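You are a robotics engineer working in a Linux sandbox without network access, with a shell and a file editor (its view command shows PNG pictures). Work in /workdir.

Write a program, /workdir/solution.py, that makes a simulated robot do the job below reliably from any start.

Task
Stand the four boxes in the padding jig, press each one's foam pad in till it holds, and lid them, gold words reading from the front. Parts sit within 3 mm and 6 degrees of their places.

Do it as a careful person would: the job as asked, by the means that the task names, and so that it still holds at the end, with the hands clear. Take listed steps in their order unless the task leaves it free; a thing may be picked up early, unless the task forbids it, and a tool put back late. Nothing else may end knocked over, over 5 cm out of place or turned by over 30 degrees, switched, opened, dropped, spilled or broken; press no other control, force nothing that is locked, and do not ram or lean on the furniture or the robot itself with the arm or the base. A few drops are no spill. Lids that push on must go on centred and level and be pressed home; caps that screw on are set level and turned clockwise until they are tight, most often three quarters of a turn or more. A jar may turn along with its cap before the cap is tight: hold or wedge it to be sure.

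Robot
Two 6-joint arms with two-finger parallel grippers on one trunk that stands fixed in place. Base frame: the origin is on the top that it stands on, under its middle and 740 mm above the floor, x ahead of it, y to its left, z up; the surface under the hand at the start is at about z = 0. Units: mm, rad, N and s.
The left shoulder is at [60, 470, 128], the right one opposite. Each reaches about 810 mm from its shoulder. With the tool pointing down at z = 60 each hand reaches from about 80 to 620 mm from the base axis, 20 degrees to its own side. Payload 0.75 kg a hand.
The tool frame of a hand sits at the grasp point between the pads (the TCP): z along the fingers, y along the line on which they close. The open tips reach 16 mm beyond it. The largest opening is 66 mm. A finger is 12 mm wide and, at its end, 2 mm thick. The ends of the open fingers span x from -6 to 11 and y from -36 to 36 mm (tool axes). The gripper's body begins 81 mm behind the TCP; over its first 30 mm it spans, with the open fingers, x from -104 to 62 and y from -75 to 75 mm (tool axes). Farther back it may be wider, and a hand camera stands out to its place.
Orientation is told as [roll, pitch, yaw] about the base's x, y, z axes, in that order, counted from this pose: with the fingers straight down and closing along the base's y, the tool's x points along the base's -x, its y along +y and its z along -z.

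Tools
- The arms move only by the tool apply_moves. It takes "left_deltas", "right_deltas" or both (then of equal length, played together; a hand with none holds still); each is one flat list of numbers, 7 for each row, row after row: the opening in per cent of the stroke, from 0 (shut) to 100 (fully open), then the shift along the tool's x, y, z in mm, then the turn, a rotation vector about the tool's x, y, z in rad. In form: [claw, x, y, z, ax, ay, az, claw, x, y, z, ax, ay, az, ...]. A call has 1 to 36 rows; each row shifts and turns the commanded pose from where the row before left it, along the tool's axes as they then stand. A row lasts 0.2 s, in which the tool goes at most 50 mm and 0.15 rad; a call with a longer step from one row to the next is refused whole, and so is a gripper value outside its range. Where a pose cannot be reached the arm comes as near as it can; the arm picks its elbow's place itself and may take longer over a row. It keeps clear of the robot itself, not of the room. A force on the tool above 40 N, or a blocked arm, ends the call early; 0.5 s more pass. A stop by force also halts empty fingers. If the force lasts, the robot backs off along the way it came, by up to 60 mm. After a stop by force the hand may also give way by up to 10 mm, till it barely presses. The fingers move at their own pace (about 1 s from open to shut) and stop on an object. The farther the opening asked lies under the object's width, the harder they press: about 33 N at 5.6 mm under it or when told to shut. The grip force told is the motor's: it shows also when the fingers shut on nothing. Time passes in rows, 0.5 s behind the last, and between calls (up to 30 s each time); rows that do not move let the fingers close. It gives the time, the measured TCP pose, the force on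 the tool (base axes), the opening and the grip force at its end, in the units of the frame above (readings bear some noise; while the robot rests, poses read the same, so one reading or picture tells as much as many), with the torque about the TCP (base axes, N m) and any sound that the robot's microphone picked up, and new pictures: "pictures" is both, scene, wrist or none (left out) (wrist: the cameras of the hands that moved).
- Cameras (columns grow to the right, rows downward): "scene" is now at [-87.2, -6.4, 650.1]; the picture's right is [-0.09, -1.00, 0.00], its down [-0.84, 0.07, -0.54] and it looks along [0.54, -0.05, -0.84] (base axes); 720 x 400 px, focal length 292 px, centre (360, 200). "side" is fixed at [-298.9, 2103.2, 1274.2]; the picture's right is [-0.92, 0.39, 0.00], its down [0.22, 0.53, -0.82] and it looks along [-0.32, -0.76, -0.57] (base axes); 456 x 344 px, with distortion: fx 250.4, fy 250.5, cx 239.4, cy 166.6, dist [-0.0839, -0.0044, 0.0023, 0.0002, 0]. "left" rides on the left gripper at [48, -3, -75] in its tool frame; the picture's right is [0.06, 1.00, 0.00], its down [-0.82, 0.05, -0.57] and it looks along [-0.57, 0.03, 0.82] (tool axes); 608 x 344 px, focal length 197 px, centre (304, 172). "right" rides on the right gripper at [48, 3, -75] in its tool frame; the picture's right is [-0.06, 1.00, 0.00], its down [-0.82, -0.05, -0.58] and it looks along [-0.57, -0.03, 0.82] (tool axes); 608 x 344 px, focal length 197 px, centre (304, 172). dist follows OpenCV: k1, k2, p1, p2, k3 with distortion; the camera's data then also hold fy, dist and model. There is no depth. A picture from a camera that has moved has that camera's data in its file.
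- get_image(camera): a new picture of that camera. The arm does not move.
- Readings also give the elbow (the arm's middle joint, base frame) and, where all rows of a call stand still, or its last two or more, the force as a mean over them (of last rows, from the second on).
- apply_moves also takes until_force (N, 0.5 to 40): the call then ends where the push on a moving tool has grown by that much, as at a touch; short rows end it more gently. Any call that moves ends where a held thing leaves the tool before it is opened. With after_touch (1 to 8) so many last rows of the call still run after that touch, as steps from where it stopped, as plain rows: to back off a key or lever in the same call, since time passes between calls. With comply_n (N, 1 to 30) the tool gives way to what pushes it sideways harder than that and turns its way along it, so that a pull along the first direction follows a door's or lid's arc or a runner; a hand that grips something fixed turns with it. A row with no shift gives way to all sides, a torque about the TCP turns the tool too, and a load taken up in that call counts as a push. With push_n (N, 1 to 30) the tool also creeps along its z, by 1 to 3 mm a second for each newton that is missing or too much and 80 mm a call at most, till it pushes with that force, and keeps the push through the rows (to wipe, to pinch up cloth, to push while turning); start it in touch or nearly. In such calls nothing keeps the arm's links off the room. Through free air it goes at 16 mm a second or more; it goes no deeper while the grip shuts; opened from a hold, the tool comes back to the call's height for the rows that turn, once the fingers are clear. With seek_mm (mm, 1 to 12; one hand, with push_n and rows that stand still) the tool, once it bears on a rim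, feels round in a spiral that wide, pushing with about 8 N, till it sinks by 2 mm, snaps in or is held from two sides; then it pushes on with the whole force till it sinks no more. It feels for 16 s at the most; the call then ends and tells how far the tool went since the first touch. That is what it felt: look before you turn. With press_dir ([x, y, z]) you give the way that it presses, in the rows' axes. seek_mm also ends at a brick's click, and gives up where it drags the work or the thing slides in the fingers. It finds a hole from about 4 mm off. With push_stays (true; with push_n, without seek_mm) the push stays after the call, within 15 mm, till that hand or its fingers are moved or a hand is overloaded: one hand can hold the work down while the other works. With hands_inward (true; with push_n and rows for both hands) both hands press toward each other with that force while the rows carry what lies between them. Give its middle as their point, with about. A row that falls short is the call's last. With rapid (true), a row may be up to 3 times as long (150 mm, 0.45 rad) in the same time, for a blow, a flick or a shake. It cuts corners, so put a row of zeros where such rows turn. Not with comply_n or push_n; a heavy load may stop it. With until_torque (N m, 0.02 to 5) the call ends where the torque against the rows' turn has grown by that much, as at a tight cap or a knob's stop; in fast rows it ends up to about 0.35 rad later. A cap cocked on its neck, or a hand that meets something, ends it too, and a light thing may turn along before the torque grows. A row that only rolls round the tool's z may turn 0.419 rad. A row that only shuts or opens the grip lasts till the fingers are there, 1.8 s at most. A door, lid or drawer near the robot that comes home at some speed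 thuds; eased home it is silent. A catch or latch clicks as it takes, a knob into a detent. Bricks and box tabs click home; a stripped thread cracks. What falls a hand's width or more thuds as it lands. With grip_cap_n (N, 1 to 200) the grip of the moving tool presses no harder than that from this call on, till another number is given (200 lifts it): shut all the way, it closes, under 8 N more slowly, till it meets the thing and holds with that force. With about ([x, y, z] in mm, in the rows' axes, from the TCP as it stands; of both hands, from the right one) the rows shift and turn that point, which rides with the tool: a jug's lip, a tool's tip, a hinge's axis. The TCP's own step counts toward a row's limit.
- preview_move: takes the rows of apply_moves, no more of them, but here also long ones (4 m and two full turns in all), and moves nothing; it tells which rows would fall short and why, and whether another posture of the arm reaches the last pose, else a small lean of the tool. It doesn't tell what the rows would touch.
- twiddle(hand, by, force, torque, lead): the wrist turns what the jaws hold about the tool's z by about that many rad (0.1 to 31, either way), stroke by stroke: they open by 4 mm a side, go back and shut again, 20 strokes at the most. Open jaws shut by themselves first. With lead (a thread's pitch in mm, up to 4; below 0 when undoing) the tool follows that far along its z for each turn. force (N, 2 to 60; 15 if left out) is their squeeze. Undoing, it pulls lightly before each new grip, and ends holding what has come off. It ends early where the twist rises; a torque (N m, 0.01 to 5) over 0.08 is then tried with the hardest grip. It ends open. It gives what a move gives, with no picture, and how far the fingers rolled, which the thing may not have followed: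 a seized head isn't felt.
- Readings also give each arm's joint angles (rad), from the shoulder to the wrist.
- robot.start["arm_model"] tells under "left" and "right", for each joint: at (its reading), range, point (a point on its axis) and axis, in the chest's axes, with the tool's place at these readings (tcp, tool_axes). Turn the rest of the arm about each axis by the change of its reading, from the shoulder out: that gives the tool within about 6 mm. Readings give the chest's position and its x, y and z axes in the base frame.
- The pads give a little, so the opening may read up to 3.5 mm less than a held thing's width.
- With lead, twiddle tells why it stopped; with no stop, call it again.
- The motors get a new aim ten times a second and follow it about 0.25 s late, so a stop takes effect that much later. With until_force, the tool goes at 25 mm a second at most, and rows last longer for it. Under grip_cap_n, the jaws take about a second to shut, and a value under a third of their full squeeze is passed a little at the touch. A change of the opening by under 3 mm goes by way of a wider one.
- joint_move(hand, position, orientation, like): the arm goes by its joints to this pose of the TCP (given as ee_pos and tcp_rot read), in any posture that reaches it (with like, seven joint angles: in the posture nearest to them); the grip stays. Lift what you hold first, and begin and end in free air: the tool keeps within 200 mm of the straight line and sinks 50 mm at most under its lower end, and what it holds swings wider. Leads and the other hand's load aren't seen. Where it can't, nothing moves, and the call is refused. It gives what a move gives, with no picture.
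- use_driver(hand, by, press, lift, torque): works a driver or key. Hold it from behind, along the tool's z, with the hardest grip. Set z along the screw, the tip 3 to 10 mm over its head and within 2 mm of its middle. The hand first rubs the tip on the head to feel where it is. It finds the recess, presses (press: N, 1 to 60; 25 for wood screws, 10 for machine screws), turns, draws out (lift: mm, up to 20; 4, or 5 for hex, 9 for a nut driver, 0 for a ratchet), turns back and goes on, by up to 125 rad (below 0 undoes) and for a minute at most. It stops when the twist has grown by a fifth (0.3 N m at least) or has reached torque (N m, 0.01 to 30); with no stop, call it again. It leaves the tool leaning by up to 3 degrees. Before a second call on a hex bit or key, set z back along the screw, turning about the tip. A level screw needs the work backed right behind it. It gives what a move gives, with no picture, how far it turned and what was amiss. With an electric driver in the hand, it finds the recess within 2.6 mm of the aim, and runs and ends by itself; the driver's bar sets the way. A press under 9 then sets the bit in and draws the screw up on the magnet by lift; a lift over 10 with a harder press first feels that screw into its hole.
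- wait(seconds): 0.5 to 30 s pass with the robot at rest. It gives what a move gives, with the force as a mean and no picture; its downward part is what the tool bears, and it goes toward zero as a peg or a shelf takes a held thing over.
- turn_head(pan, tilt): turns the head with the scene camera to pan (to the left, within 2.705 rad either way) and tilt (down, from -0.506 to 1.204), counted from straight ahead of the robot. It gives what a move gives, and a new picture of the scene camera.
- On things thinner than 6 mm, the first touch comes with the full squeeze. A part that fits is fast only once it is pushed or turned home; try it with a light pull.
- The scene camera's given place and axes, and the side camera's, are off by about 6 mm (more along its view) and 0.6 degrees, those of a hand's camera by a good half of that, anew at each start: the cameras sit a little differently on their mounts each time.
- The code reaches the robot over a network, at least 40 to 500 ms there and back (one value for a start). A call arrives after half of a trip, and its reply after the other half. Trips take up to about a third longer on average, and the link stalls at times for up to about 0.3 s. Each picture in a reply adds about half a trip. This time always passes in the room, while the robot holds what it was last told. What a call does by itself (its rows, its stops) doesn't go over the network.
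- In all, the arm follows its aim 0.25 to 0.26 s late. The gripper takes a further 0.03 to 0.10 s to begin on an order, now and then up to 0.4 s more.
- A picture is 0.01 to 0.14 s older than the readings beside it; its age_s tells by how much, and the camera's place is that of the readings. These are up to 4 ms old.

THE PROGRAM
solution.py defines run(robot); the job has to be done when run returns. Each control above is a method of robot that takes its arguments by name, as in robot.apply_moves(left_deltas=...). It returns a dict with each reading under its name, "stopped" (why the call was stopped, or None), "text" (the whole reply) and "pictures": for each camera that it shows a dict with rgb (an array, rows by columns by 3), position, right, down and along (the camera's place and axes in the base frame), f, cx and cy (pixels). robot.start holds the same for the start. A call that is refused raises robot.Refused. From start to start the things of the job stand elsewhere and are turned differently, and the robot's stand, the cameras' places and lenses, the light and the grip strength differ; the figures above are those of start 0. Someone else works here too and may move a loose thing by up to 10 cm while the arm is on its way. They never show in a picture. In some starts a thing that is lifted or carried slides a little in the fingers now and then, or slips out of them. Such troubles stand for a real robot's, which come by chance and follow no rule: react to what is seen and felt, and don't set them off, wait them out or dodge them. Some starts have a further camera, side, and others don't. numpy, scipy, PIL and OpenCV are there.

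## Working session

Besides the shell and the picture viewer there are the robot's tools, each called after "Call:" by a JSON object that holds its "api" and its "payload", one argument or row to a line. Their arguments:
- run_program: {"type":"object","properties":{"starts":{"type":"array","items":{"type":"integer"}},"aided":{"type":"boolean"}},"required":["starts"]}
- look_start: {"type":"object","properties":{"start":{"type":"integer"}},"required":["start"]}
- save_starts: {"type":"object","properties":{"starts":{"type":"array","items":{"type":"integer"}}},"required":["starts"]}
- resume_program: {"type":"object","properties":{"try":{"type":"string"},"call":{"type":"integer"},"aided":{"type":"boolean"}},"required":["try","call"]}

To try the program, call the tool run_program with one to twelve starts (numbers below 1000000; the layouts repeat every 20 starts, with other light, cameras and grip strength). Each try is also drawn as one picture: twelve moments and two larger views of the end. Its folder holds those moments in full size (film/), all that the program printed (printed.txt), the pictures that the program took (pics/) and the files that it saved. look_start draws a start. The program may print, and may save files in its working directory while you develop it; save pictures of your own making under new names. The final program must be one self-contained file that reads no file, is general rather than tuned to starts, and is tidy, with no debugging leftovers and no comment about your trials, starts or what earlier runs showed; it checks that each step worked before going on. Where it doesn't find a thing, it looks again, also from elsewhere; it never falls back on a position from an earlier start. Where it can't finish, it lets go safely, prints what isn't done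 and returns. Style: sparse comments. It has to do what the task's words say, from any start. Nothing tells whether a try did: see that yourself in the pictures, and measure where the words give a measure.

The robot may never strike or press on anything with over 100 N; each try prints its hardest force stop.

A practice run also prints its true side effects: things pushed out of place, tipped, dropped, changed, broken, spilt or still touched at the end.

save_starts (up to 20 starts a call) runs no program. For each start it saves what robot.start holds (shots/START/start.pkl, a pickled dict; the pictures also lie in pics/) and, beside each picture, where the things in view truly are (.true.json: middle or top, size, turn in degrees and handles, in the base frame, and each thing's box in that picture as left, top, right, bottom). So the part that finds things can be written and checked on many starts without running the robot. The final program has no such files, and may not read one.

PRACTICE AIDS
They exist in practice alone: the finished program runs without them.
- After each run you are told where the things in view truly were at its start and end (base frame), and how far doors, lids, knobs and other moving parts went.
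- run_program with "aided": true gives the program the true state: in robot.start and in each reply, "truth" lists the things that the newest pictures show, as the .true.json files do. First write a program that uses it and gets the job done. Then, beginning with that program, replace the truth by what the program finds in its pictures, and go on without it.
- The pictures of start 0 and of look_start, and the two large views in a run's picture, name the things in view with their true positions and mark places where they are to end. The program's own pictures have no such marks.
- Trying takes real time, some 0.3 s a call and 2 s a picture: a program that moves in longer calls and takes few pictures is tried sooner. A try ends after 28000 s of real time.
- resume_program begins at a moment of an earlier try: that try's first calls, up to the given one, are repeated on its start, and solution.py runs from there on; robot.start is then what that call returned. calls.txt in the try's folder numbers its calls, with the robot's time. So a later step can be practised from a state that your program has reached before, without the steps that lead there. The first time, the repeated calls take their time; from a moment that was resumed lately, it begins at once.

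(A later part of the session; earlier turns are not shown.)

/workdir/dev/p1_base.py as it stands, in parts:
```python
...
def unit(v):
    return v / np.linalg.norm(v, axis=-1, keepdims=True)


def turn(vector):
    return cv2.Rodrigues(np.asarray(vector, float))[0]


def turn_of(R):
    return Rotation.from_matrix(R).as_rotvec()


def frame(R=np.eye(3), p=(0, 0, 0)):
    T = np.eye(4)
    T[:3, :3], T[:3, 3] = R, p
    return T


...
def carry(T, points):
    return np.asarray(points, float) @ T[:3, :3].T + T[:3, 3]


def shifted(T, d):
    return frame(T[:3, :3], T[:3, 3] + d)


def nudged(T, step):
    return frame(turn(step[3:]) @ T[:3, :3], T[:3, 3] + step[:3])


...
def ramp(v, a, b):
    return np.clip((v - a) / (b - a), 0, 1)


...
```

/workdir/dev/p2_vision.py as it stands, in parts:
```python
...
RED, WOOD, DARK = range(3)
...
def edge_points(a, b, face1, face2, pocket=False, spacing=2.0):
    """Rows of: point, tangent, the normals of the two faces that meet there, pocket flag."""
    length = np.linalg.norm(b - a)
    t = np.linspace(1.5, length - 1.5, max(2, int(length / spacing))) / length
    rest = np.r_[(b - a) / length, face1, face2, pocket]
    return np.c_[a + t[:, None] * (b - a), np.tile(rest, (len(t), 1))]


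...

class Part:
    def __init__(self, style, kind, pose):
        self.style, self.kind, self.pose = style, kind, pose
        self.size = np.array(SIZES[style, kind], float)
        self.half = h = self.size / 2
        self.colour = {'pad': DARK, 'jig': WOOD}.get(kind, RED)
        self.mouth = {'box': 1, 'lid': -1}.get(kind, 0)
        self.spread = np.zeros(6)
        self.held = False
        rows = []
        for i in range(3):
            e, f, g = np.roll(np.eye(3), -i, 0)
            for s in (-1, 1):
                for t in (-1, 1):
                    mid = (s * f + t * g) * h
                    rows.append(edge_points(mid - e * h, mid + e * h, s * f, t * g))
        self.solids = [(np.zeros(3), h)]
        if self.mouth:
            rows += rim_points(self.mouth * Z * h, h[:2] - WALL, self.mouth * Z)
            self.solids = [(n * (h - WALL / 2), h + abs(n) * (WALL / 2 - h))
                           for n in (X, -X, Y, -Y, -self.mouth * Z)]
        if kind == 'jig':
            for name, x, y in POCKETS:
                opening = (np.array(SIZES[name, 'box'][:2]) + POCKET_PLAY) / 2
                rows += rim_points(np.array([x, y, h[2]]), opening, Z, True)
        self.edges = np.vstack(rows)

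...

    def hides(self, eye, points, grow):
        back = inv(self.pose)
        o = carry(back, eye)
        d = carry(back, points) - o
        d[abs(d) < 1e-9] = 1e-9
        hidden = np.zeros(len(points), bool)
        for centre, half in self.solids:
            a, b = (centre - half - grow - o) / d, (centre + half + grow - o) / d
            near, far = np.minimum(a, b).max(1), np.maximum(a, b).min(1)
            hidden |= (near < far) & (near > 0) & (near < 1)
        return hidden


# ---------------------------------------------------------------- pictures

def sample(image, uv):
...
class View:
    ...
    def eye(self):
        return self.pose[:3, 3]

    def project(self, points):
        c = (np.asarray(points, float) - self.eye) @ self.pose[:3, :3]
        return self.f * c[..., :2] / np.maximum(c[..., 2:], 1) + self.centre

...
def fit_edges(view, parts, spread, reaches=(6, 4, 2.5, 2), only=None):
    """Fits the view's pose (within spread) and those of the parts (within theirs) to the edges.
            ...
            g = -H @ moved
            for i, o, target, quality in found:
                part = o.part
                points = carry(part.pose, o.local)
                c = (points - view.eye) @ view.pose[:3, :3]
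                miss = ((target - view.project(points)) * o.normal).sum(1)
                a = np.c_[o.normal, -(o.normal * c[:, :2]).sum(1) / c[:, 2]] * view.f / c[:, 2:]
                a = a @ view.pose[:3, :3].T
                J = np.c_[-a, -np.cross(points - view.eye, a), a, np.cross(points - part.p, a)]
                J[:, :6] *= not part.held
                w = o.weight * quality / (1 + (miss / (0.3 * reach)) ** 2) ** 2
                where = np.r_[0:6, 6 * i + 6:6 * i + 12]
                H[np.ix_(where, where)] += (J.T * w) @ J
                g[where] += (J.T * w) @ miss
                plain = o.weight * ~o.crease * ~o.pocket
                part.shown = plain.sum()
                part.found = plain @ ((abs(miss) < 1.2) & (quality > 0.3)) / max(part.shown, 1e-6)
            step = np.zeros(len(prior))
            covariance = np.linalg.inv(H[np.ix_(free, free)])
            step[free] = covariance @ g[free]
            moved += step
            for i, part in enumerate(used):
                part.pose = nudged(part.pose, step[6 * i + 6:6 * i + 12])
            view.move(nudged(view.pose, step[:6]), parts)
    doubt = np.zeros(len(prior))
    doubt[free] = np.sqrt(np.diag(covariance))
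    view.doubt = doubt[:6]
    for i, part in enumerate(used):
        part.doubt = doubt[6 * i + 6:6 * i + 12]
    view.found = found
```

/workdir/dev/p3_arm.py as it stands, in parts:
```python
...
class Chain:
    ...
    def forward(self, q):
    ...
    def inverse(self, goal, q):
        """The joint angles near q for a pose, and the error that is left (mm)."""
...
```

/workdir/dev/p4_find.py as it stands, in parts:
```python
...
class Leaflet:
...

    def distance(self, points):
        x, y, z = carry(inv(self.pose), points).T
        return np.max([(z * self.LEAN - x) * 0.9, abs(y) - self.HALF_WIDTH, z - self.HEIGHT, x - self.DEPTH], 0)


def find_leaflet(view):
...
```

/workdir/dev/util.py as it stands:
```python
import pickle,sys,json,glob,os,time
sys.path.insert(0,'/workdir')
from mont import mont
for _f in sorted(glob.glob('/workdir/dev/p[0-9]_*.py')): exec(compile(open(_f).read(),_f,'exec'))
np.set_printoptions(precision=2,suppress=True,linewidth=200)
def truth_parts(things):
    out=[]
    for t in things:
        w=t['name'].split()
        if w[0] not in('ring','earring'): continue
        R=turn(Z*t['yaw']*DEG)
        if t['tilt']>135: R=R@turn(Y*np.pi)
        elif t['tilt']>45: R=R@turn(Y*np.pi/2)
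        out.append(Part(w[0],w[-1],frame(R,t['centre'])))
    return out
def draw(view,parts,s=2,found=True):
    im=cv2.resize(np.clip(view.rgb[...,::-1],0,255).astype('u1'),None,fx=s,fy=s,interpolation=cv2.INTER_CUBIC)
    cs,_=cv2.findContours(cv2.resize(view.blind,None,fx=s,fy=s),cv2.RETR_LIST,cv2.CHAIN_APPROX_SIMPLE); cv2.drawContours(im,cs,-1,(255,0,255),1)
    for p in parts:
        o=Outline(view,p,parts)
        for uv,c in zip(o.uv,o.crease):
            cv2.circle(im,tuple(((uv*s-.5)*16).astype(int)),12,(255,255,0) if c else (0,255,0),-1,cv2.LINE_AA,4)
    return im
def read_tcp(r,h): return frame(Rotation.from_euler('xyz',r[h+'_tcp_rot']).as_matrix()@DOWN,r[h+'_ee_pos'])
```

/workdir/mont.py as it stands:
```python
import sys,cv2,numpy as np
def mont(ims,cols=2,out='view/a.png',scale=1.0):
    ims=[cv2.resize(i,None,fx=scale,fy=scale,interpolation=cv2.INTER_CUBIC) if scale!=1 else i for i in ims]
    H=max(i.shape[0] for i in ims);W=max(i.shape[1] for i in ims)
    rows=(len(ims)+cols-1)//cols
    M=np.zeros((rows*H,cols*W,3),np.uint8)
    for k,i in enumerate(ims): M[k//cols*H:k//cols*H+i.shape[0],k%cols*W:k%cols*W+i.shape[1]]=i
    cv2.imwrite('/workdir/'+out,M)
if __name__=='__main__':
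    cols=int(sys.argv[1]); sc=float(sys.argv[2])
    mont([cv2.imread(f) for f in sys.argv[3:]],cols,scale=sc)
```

View /workdir/view/a.png

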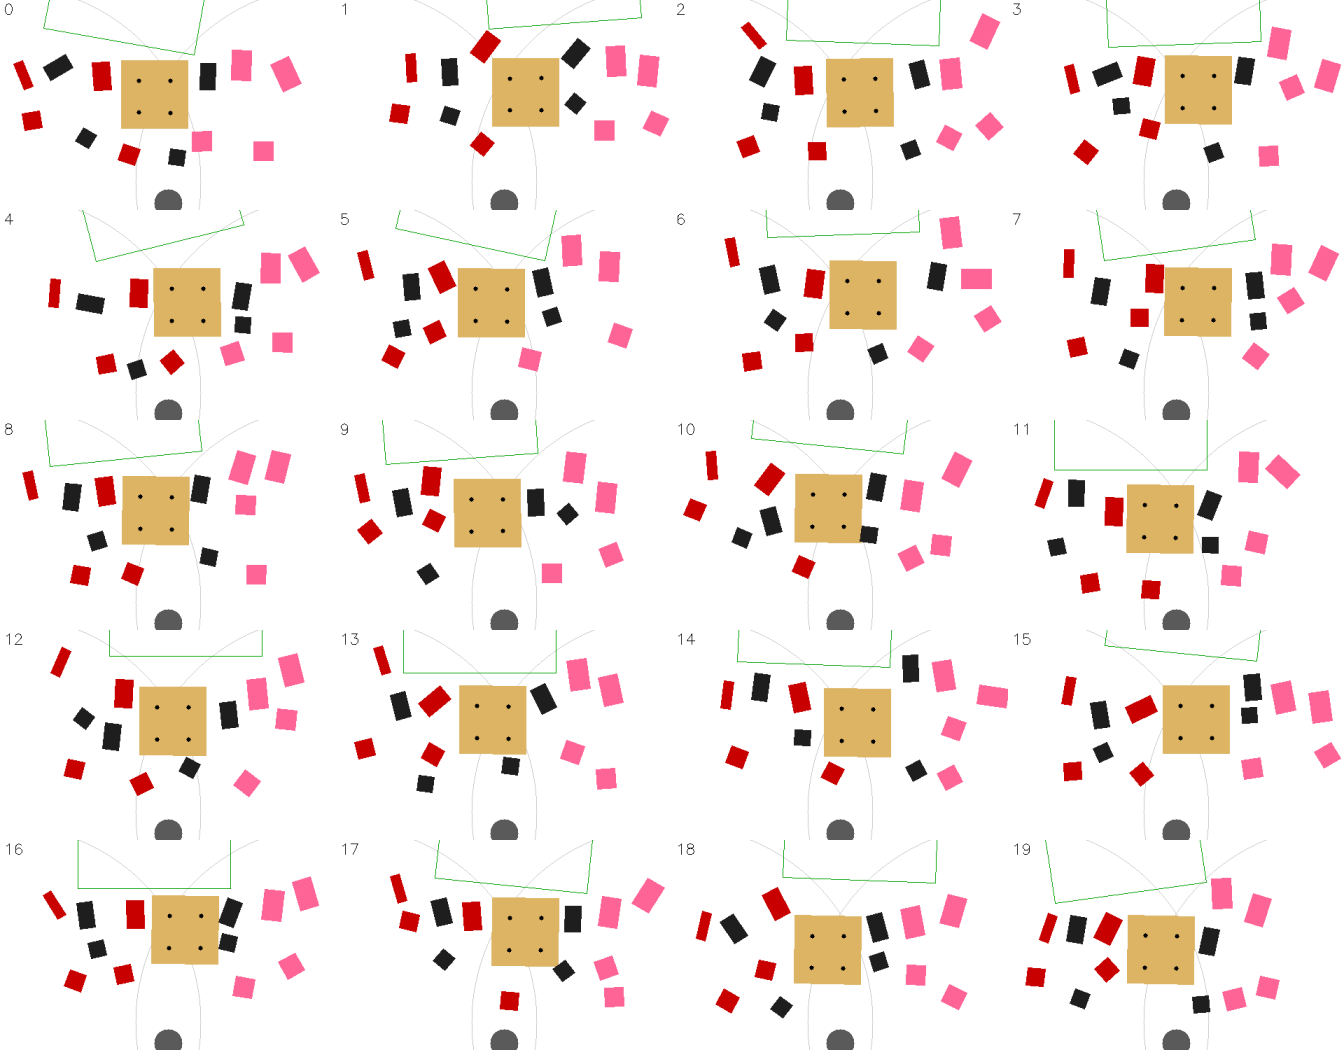

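```bash
cd /workdir/dev; python3 - <<'EOF'
import re
s=open('p2_vision.py').read()
s=s.replace("""        self.spread = np.zeros(6)
        self.held = False
""","""        self.spread, self.basis = np.zeros(6), np.eye(3)
        self.held = False
        self.shown = self.found = 0.0
""")
s=s.replace("""    def hides(self, eye, points, grow):""","""    def distance(self, points):
        d = abs(carry(inv(self.pose), points)) - self.half
        return np.linalg.norm(np.maximum(d, 0), axis=1) + np.minimum(d.max(1), 0)

    def hides(self, eye, points, grow):""")
s=s.replace("""J = np.c_[-a, -np.cross(points - view.eye, a), a, np.cross(points - part.p, a)]""",
"""J = np.c_[-a, -np.cross(points - view.eye, a), a @ part.basis,
                          np.cross(points - part.p, a) @ part.basis]""")
s=s.replace("""part.pose = nudged(part.pose, step[6 * i + 6:6 * i + 12])""","""part.pose = nudged(part.pose, (step[6 * i + 6:6 * i + 12].reshape(2, 3) @ part.basis.T).ravel())""")
s=s.replace("""

class Part:""","""

class Part:""")
s=s.replace('''# ---------------------------------------------------------------- pictures
''','''class Fingers(Part):
    """The sharp edges of the open fingers, in the tool frame."""

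    def __init__(self, pose, width):
        super().__init__('ring', 'pad', pose)
        self.solids, rows = [], []
        for s in (-1, 1):
            for a, b, out in (((9.7, 2, 12), (17.3, 17.8, -25), X), ((-2.7, -0.2, 8), (-19.3, 4.2, -40), -X)):
                a, b = (np.add(p, Y * width / 2) * (1, s, 1) for p in (a, b))
                sight = unit(np.array([48, 0, -75]) - a)
                out = unit(np.cross(sight, b - a)) * np.sign(np.cross(sight, b - a) @ (out + out[0] * s * Y))
                rows.append(edge_points(a, b, out + 0.5 * sight, out - 0.5 * sight))
        self.edges = np.vstack(rows)


# ---------------------------------------------------------------- pictures
''')
open('p2_vision.py','w').write(s)
EOF
cat > t10.py <<'EOF'
from util import *
D=[]
for s in range(20):
    S=pickle.load(open(f'/workdir/shots/{s}/start.pkl','rb'))
    for h in('left','right'): D.append((s,h,S,S['pictures'][h]))
for s in range(20,30):
    L=pickle.load(open(f'/workdir/runs/004_start{s}/log.pkl','rb'))
    for h,p in L[1]['pictures'].items(): D.append((s,h,L[1],p))
ims=[];G=[]
for s,h,r,p in D:
    v=View(p); T=read_tcp(r,h); T0=v.pose
    v.classes[...,DARK]=ramp(v.rgb.max(2),105,70)*(1-v.classes[...,RED])*(1-v.classes[...,WOOD])
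    f=Fingers(T,66)
    fit_edges(v,[f],np.array([3,3,3,.006,.006,.006]),(14,10,6,4,2.5,2))
    g=gap(inv(T)@T0,inv(T)@v.pose); G.append(g)
    print(s,h,g[:3],g[3:]/DEG,round(f.found,2),round(f.shown),v.doubt[:3])
    if f.found<.8 or len(ims)<2: ims.append(draw(v,[f],1)[100:])
mont(ims[:8],2)
EOF
python3 t10.py
```

```text
0 left [-0.08 -1.09  0.39] [-0.06  0.32 -0.11] 0.98 90 [0.24 0.42 0.38]
0 right [ 4.78 -0.58 -4.24] [-0.16  0.    0.41] 1.0 90 [0.26 0.45 0.41]
1 left [ 2.3   1.61 -1.62] [-0.06 -0.13 -0.14] 0.97 90 [0.25 0.43 0.39]
1 right [ 0.28 -0.51  3.01] [-0.05  0.01  0.26] 0.99 90 [0.22 0.38 0.35]
2 left [-0.91 -0.73  1.92] [-0.19 -0.05  0.33] 0.9 90 [0.24 0.4  0.38]
2 right [ 1.08 -1.74  2.77] [ 0.13 -0.08  0.06] 1.0 90 [0.22 0.39 0.36]
3 left [-1.48 -2.4  -0.81] [-0.19 -0.11  0.01] 0.98 90 [0.24 0.4  0.38]
3 right [ 0.03 -5.15 -0.17] [0.32 0.13 0.04] 0.98 90 [0.23 0.41 0.38]
4 left [ 0.24 -1.4   0.48] [ 0.17 -0.17 -0.5 ] 0.97 90 [0.24 0.41 0.37]
4 right [ 2.43  3.54 -0.41] [-0.29 -0.01  0.34] 1.0 90 [0.24 0.42 0.38]
5 left [-3.44  2.5   6.2 ] [-0.22 -0.2  -0.14] 0.99 90 [0.2  0.36 0.34]
5 right [-1.01 -1.57  2.28] [ 0.13  0.13 -0.05] 0.99 90 [0.22 0.39 0.35]
6 left [-1.88  1.84  4.25] [ 0.06  0.08 -0.19] 0.96 90 [0.21 0.37 0.35]
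6 right [-5.81  1.25  3.32] [ 0.01 -0.27  0.35] 0.99 90 [0.2  0.35 0.33]
7 left [-4.49 -1.77  1.31] [-0.1  -0.05  0.1 ] 0.94 90 [0.22 0.36 0.35]
7 right [ 0.86  0.47 -4.14] [-0.01 -0.18  0.39] 0.99 90 [0.26 0.43 0.39]
8 left [-2.38  0.84  3.7 ] [-0.06 -0.25 -0.06] 0.99 90 [0.21 0.37 0.35]
8 right [-2.62 -2.66  3.94] [ 0.34 -0.18 -0.17] 0.99 90 [0.22 0.37 0.35]
9 left [-2.13 -0.65  3.15] [ 0.15  0.   -0.13] 1.0 90 [0.21 0.37 0.35]
9 right [-3.13  1.47  2.95] [ 0.11 -0.05  0.23] 1.0 90 [0.21 0.38 0.34]
10 left [-2.17  2.    7.01] [-0.22 -0.02 -0.11] 0.99 90 [0.19 0.36 0.33]
10 right [-3.63 -1.35 -4.83] [-0.05 -0.17 -0.15] 1.0 90 [0.24 0.4  0.37]
11 left [-2.77 -0.39 -1.51] [ 0.08 -0.14 -0.2 ] 0.92 90 [0.24 0.39 0.36]
11 right [-0.09  1.3  -3.71] [ 0.17 -0.18 -0.25] 1.0 90 [0.25 0.41 0.39]
12 left [-0.81  2.32 -1.34] [ 0.12  0.05 -0.42] 1.0 90 [0.24 0.4  0.37]
12 right [ 1.61 -1.93  1.11] [-0.12 -0.19  0.16] 0.98 90 [0.24 0.41 0.38]
13 left [ 6.55 -2.47 -2.03] [ 0.16  0.03 -0.09] 1.0 90 [0.26 0.46 0.42]
13 right [1.16 2.61 1.57] [ 0.06 -0.01  0.05] 0.97 90 [0.23 0.4  0.37]
14 left [ 3.3   2.1  -2.25] [ 0.05  0.08 -0.17] 0.89 90 [0.27 0.45 0.41]
14 right [-0.91 -4.22 -4.39] [ 0.15 -0.05 -0.02] 1.0 90 [0.25 0.4  0.38]
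15 left [-0.33 -1.27 -0.65] [-0.2   0.05  0.01] 0.94 90 [0.25 0.4  0.4 ]
15 right [ 1.23  3.12 -3.16] [0.04 0.05 0.06] 0.98 90 [0.25 0.42 0.39]
16 left [1.81 4.16 1.33] [-0.17  0.06 -0.04] 0.98 90 [0.23 0.42 0.38]
16 right [-3.71 -3.93 -0.15] [ 0.23 -0.09 -0.03] 0.96 90 [0.23 0.38 0.35]
17 left [-0.01 -2.7  -0.76] [0.07 0.19 0.04] 0.98 90 [0.24 0.41 0.39]
17 right [2.26 2.19 0.33] [-0.07  0.17  0.3 ] 0.97 90 [0.24 0.43 0.39]
18 left [-3.38 -2.36 -1.9 ] [-0.04 -0.25  0.18] 1.0 90 [0.24 0.38 0.36]
18 right [-0.42 -2.76  0.27] [0.06 0.14 0.07] 0.93 90 [0.23 0.4  0.37]
19 left [ 7.1  -1.78 -4.73] [ 0.05  0.02 -0.1 ] 0.99 90 [0.27 0.46 0.42]
19 right [-2.37 -0.82 -0.48] [ 0.02  0.22 -0.33] 1.0 90 [0.23 0.39 0.37]
20 right [ 1.3  -2.16 -4.9 ] [ 0.19 -0.01  0.06] 0.98 90 [0.27 0.44 0.41]
20 left [-0.19 -2.12  1.28] [-0.12 -0.06  0.07] 0.92 90 [0.23 0.4  0.4 ]
21 right [-0.09 -1.57 -4.04] [ 0.07 -0.11  0.3 ] 0.98 90 [0.25 0.42 0.38]
21 left [ 4.34 -1.91 -0.63] [-0.15  0.1   0.44] 0.97 90 [0.26 0.43 0.41]
22 right [ 5.62 -2.03 -4.91] [-0.04 -0.05  0.2 ] 0.91 90 [0.27 0.47 0.42]
22 left [ 5.13 -2.3  -6.12] [-0.    0.06  0.03] 0.96 90 [0.27 0.44 0.42]
23 right [0.16 1.14 7.12] [ 0.06  0.07 -0.2 ] 0.93 90 [0.2  0.38 0.35]
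23 left [ 1.59 -0.12  3.64] [-0.17  0.06 -0.  ] 0.92 90 [0.23 0.4  0.39]
24 right [-4.07  2.24  0.44] [ 0.02  0.04 -0.39] 0.64 90 [0.36 0.5  0.88]
24 left [-3.01  1.38  1.73] [ 0.01  0.1  -0.33] 0.91 90 [0.22 0.39 0.35]
25 right [-2.69  1.05  2.32] [0.11 0.03 0.17] 0.97 90 [0.22 0.37 0.36]
25 left [-0.17 -0.29  0.58] [ 0.07  0.13 -0.25] 0.91 90 [0.24 0.41 0.38]
26 right [-1.21 -3.29  6.07] [-0.17  0.33  0.44] 0.9 90 [0.21 0.39 0.35]
26 left [2.12 0.29 0.81] [-0.04  0.1   0.02] 0.93 90 [0.24 0.41 0.39]
27 right [1.16 2.33 0.29] [-0.02 -0.05 -0.2 ] 0.93 90 [0.24 0.41 0.39]
27 left [-4.71 -0.2   5.44] [-0.08  0.03 -0.24] 0.93 90 [0.19 0.35 0.32]
28 right [-0.72  0.93 -3.38] [-0.2  -0.03  0.43] 0.98 90 [0.25 0.4  0.39]
28 left [-6.36  5.11  8.05] [-0.04  0.12 -0.24] 0.92 90 [0.18 0.33 0.31]
29 right [ 0.62 -0.14  4.83] [ 0.01 -0.01  0.19] 1.0 90 [0.21 0.39 0.35]
29 left [ 0.11 -3.19  1.46] [-0.06  0.1  -0.07] 0.92 90 [0.23 0.4  0.37]
```

View /workdir/view/a.png

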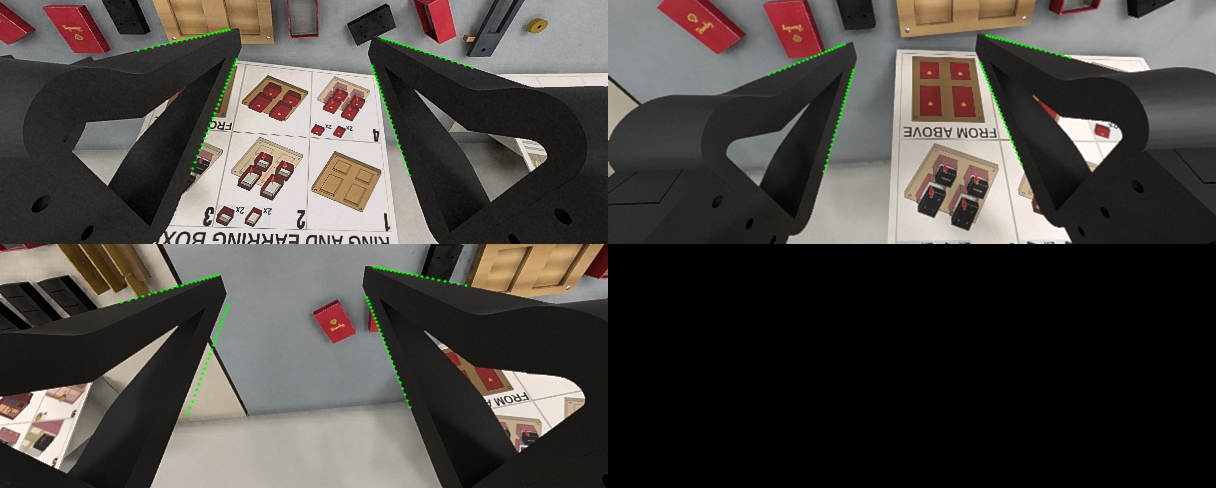

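```bash
cd /workdir/dev; cat > p5_hand.py <<'EOF'
# ---------------------------------------------------------------- hands

STROKE = 66.0
TIP = 16.0
# Joint travel that ends each approach, so that friction always holds the arm back the same way.
RUN_UP = np.array([15, 45, 40, 20, -25, 35]) / 1000
ERROR_WEIGHTS = np.array([0.008, 0.01, 0.01, 0.025, 0.025, 0.04, 6, 6, 2.5]) ** 2
# A finger's outline: x, the distance outward from its pad, z.
FINGER = np.array([(-1.5, -0.3, 16.5), (10, -0.3, 16.5), (10, 2.2, 16.5), (17.3, 17.8, -25), (26, 22.5, -44.5),
                   (23, 23.5, -57), (-3, -0.3, 8), (-19.3, 4, -40), (-26, 5.5, -58)])
BODY = np.array([(x, y, z) for x in np.linspace(-104, 62, 8) for y in np.linspace(-75, 75, 7) for z in (-81, -130)]
                + [(x, y, -64) for x in (35, 68) for y in (-22, 0, 22)])


class Trouble(Exception):
    pass


def finger_points(opening, back=(0, 4, 8, 14, 22, 32, 45, 60)):
    return np.array([(x, s * (opening / 2 + y), TIP - b) for s in (-1, 1) for b in back
                     for y in (0, 2 + 0.43 * min(b, 50)) for x in np.linspace(-3 - 0.3 * b, 11 + 0.2 * b, 4)])


def downward(yaw, tilt=0.0):
    """Fingers down; a positive tilt lowers the camera's side."""
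    return turn(Z * yaw) @ DOWN @ turn(-Y * tilt)


class Hand:
    """An arm. Poses are true ones, in the bench's frame, but for `read` and `command`."""

    def __init__(self, robot, side):
        self.robot, self.side = robot, side
        start = robot.start
        self.chain = Chain(start['arm_model'][side], frame(np.array(start['chest axes']).T, start['chest position']))
        self.shoulder = carry(self.chain.chest, self.chain.points[1])
        self.camera = None
        self.error = np.zeros(9)
        self.lag = np.array([-1, 5, 2, -2, 2, -2]) / 1000
        self.opening = STROKE
        self.load = self.grip = self.seen_from = None
        self.parked = self.synced = False
        self.note(start)
        self.command = self.read

    def note(self, reply):
        side = self.side
        R = Rotation.from_euler('xyz', reply[side + '_tcp_rot']).as_matrix()
        self.read = frame(R @ DOWN, reply[side + '_ee_pos'])
        self.q = np.array(reply[side + '_joint angles'])[JOINTS]
        self.width = reply[side + '_gripper_width']
        self.picture = (reply.get('pictures') or {}).get(side)
        self.reply = reply
        if self.load:
            self.load.pose = self.pose @ self.grip

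    def sensitivity(self, q):
        return np.c_[self.chain.forward(q)[1], np.eye(6, 3)]

    @property
    def pose(self):
        return nudged(self.read, self.sensitivity(self.q) @ self.error)

    def learn(self, pose):
        """Explains a seen pose of the tool by the least change of joint offsets."""
        H = self.sensitivity(self.q)
        miss = gap(self.read, pose) - H @ self.error
        self.error += ERROR_WEIGHTS * (H.T @ np.linalg.solve((H * ERROR_WEIGHTS) @ H.T, miss))
        self.seen_from = pose

    def solve(self, goal):
        q = np.array([0, 0.1, 1.3, 0, 1.6, 0])
        wrist = goal[:3, 3] - 200 * goal[:3, 2] - self.shoulder
        q[0] = -np.arctan2(wrist[1], wrist[0])
        twist = self.chain.forward(q)[0][:3, :3].T @ goal[:3, :3]
        q[5] = -np.arctan2(twist[1, 0] - twist[0, 1], twist[0, 0] + twist[1, 1])
        return self.chain.inverse(goal, q)

    def ease(self, goal):
        """How comfortably the arm reaches a pose; below 0 it doesn't."""
        q, error = self.solve(goal)
        room = np.minimum(q - self.chain.limits[:, 0], self.chain.limits[:, 1] - q) - 0.17
        return -1 if error > 0.5 else min(room.min(), q[2] - 0.33, q[4] - 0.3)

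    def order_for(self, goal):
        return nudged(goal, -self.sensitivity(self.solve(goal)[0]) @ (self.error + np.r_[self.lag, 0, 0, 0]))

    def route(self, a, b):
        """Poses on a straight line, the tool turning the way that its joints allow."""
        qa, qb = self.solve(a)[0], self.solve(b)[0]
        span = max(np.linalg.norm(gap(a, b)[:3]) / 40, abs(qb[5] - qa[5] - qb[0] + qa[0]) / 0.13,
                   np.linalg.norm(gap(a, b)[3:]) / 0.13)
        count = int(span + 2.5)
        pace = np.minimum(np.minimum(np.arange(count) + 1, count - np.arange(count)), 2)
        poses = []
        for t in np.cumsum(pace)[:-1] / pace.sum():
            R = self.chain.forward(qa + t * (qb - qa))[0][:3, :3]
            poses.append(frame(R, a[:3, 3] + t * (b[:3, 3] - a[:3, 3])))
        return poses + [b]

    def play(self, orders, **options):
        """Moves through commanded poses. Tells whether the arm went all the way."""
        rows = []
        for order in orders:
            step = gap(self.command, order)
            count = int(max(np.linalg.norm(step[:3]) / 48, np.linalg.norm(step[3:]) / 0.145)) + 1
            for _ in range(count):
                new = nudged(self.command, step / count)
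                d = inv(self.command) @ new
                rows.append(([100 * self.opening / STROKE, *d[:3, 3], *turn_of(d[:3, :3])], new))
                self.command = new
        self.parked = False
        pictures = options.pop('pictures', 'none')
        for i in range(0, len(rows), 36):
            deltas = [float(v) for row, _ in rows[i:i + 36] for v in row]
            last = i + 36 >= len(rows)
            self.note(self.robot.apply_moves(**{self.side + '_deltas': deltas}, **options,
                                             pictures=pictures if last else 'none'))
            short = any('out of reach' in key for key in self.reply)
            if short or self.reply['stopped'] or 'push_n' in options:
                self.command = nudged(self.read, -self.chain.forward(self.q)[1] @ self.lag)
                self.synced = False
                return not (short or self.reply['stopped'])
        return True

    def shift(self, d, rows=1, **options):
        return self.play([shifted(self.command, np.multiply(d, (i + 1) / rows)) for i in range(rows)], **options)

    def jump(self, order):
        """Goes to a commanded pose by the joints, which also makes the command known again."""
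        like = np.insert(self.solve(order)[0], 2, 0)
        angles = Rotation.from_matrix(order[:3, :3] @ DOWN).as_euler('xyz')
        self.note(self.robot.joint_move(hand=self.side, position=order[:3, 3].tolist(),
                                        orientation=angles.tolist(), like=like.tolist()))
        self.command, self.synced = order, True

    def approach(self, goal, via=(), **options):
        """Comes down on a pose, and learns how far the joints trail."""
        if not self.synced:
            self.jump(self.command)
        order = self.order_for(goal)
        above = self.chain.forward(self.solve(order)[0] - RUN_UP)[0]
        above = nudged(order, gap(self.chain.forward(self.solve(order)[0])[0], above))
        orders, at = [], self.command
        for stop in [self.order_for(pose) for pose in via] + [above]:
            orders += self.route(at, stop)
            at = stop
        orders += [nudged(above, gap(above, order) * t) for t in (0, 0.35, 0.65, 0.85, 1, 1)]
        if not self.play(orders, **options):
            raise Trouble(f'the {self.side} arm was held up')
        lag = np.linalg.solve(self.chain.forward(self.q)[1], gap(order, self.read))
        self.lag += 0.6 * (np.clip(lag, -0.04, 0.04) - self.lag)

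    def set_opening(self, opening, force=200, **options):
        self.opening = float(np.clip(opening, 0, STROKE))
        self.play([self.command], grip_cap_n=force, **options)

    def fresh_picture(self):
        if self.picture is None:
            self.note(self.robot.get_image(camera=self.side))
        return self.picture

    def calibrate(self):
        """Finds the camera's place on the hand from the edges of the open fingers."""
        view = View(self.fresh_picture())
        view.classes[..., DARK] = ramp(view.rgb.max(2), 105, 70) * (1 - view.classes[..., :DARK].sum(2))
        given, best = view.pose, 0.6
        for guess in np.vstack([np.zeros(3), 4 * np.eye(3), -4 * np.eye(3)]):
            fingers = Fingers(self.read, STROKE)
            view.pose = shifted(given, guess)
            fit_edges(view, [fingers], np.array([3, 3, 3, 0.006, 0.006, 0.006]), (12, 8, 5, 3, 2))
            if fingers.found > best:
                best, self.camera = fingers.found, inv(self.read) @ view.pose
            if best > 0.88:
                break
        return best > 0.8

    def view(self):
        view = View(self.fresh_picture())
        pose = self.pose
        view.pose = pose @ self.camera
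        h, w = view.shape
        for s in (-1, 1):
            uv = view.project(carry(pose, (FINGER + Y * self.width / 2) * (1, s, 1)))
            edge = w * (0.5 + s)
            uv = np.vstack([uv, (edge, uv[4, 1]), (edge, 2 * h)])
            cv2.fillConvexPoly(view.blind, cv2.convexHull(uv.round().astype(np.int32)), 1)
        view.blind = cv2.dilate(view.blind, np.ones((7, 7)))
        return view


EOF
cat > t11.py <<'EOF'
from util import *
st,L=pickle.load(open('/workdir/runs/003_start0/log.pkl','rb'))
class R: start=st
for side in('left','right'):
    h=Hand(R,side); print(h.calibrate(),h.shoulder,h.q,h.solve(h.read))
    for yaw in (0,90,170,-90):
        for tilt in (-30,0,45):
            G=frame(downward(yaw*DEG,tilt*DEG),(250,200 if side=='left' else -200,40)); t=time.time(); s=h.solve(G)
            print(yaw,tilt,s,round(h.ease(G),2),round(time.time()-t,4), carry(G,[48,0,-75]))
ims=[]
for tag,k,r in L:
    if 'right' in r.get('pictures',{}) and tag and len(ims)<40:
        h.note(r); v=h.view(); ims.append(draw(v,[],1))
mont([ims[0]]+ims[-5:],2)
print(L[3][2].keys())
EOF
python3 t11.py
```

```text
True [ 59.71 469.82 127.9 ] [0.87 0.08 1.31 0.   1.76 0.87] (array([ 0.87,  0.08,  1.31, -0.  ,  1.76,  0.86]), np.float64(0.009885510209764577))
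0 -30 (array([0.75, 0.34, 1.87, 0.36, 1.35, 0.59]), np.float64(0.005363200948638166)) 0.68 0.0034 [245.93 200.   128.95]
0 0 (array([0.96, 0.1 , 2.11, 0.  , 0.93, 0.96]), np.float64(0.009575525032885739)) 0.63 0.0032 [202. 200. 115.]
0 45 (array([ 1.39,  0.11,  2.38, -1.13,  0.88,  2.25]), np.float64(0.00017995613928129453)) 0.56 0.0042 [163.03 200.    59.09]
90 -30 (array([ 0.73, -0.04,  2.42,  0.81,  0.54,  1.64]), np.float64(1.662473512344343e-05)) 0.24 0.0042 [250.   195.93 128.95]
90 0 (array([0.96, 0.1 , 2.11, 0.  , 0.93, 2.53]), np.float64(0.009614525805826444)) 0.36 0.0032 [250. 152. 115.]
90 45 (array([ 1.14,  0.55,  1.63, -0.3 ,  1.69,  2.79]), np.float64(0.00032311836233897583)) 0.1 0.0033 [250.   113.03  59.09]
170 -30 (array([ 1.22, -0.  ,  2.37, -0.8 ,  0.65, -1.48]), np.float64(7.787781412274699e-05)) 0.35 0.0049 [254.01 199.29 128.95]
170 0 (array([ 0.96,  0.1 ,  2.11, -0.  ,  0.93, -2.36]), np.float64(0.009558194827839315)) 0.52 0.0032 [297.27 191.66 115.  ]
170 45 (array([ 0.73,  0.52,  1.69,  0.38,  1.63, -2.7 ]), np.float64(0.0006896720275752428)) 0.18 0.0032 [335.65 184.9   59.09]
-90 -30 (array([ 1.1 ,  0.39,  1.79, -0.23,  1.45, -0.39]), np.float64(0.0015089646555259183)) 0.58 0.0031 [250.   204.07 128.95]
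-90 0 (array([ 0.96,  0.1 ,  2.11, -0.  ,  0.93, -0.61]), np.float64(0.00951024808546793)) 0.63 0.0032 [250. 248. 115.]
-90 45 (array([ 0.59, -0.  ,  2.54,  1.44,  0.63, -2.22]), np.float64(0.0004859040529054387)) 0.33 0.0049 [250.   286.97  59.09]
True [  60.09 -470.18  127.9 ] [0.98 0.72 0.52 0.   1.92 0.98] (array([ 0.98,  0.73,  0.51, -0.  ,  1.92,  0.98]), np.float64(0.006702852205722647))
0 -30 (array([0.75, 0.34, 1.87, 0.36, 1.35, 0.6 ]), np.float64(0.018777808798580722)) 0.68 0.0049 [ 245.93 -200.    128.95]
0 0 (array([0.96, 0.1 , 2.11, 0.  , 0.93, 0.96]), np.float64(0.0026326724028642424)) 0.63 0.006 [ 202. -200.  115.]
0 45 (array([ 1.39,  0.11,  2.38, -1.13,  0.88,  2.25]), np.float64(0.00015879254017950458)) 0.56 0.0098 [ 163.03 -200.     59.09]
90 -30 (array([ 1.14,  0.32,  1.88, -0.33,  1.33,  3.05]), np.float64(578.671163183152)) -1 0.0228 [ 250.   -204.07  128.95]
90 0 (array([ 0.96,  0.12,  2.1 , -0.  ,  0.95,  3.05]), np.float64(524.274180154124)) -1 0.0224 [ 250. -248.  115.]
90 45 (array([ 0.6 , -0.  ,  2.54,  1.44,  0.63,  3.05]), np.float64(201.49831591412823)) -1 0.0221 [ 250.   -286.97   59.09]
170 -30 (array([ 1.26,  0.09,  2.25, -0.71,  0.86, -1.22]), np.float64(1.945619660769928e-05)) 0.56 0.008 [ 254.01 -200.71  128.95]
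170 0 (array([ 0.96,  0.1 ,  2.11, -0.  ,  0.93, -2.01]), np.float64(0.002286631843187784)) 0.63 0.0059 [ 297.27 -208.34  115.  ]
170 45 (array([ 0.64,  0.44,  1.83,  0.54,  1.49, -2.55]), np.float64(1.2698078575196735e-05)) 0.34 0.0047 [ 335.65 -215.1    59.09]
-90 -30 (array([ 0.73, -0.04,  2.42,  0.81,  0.54,  1.64]), np.float64(0.000480780862546552)) 0.24 0.0059 [ 250.   -195.93  128.95]
-90 0 (array([0.96, 0.1 , 2.11, 0.  , 0.92, 2.53]), np.float64(0.017395543560604517)) 0.36 0.0064 [ 250. -152.  115.]
-90 45 (array([ 1.14,  0.55,  1.63, -0.3 ,  1.69,  2.79]), np.float64(2.214355900731562e-05)) 0.1 0.0083 [ 250.   -113.03   59.09]
dict_keys(['stopped', 'text', 't', 'left_ee_pos', 'left_tcp_rot', 'left_ft_force', 'left_wrist_torque', 'left_gripper_width', 'left_grip_force', 'left_joint angles', 'left_elbow', 'right_ee_pos', 'right_tcp_rot', 'right_ft_force', 'right_wrist_torque', 'right_gripper_width', 'right_grip_force', 'right_joint angles', 'right_elbow', "left joints allow a turn about the tool's z of", 'chest position', 'chest axes', 'head pan, tilt', 'truth', 'pictures'])
```

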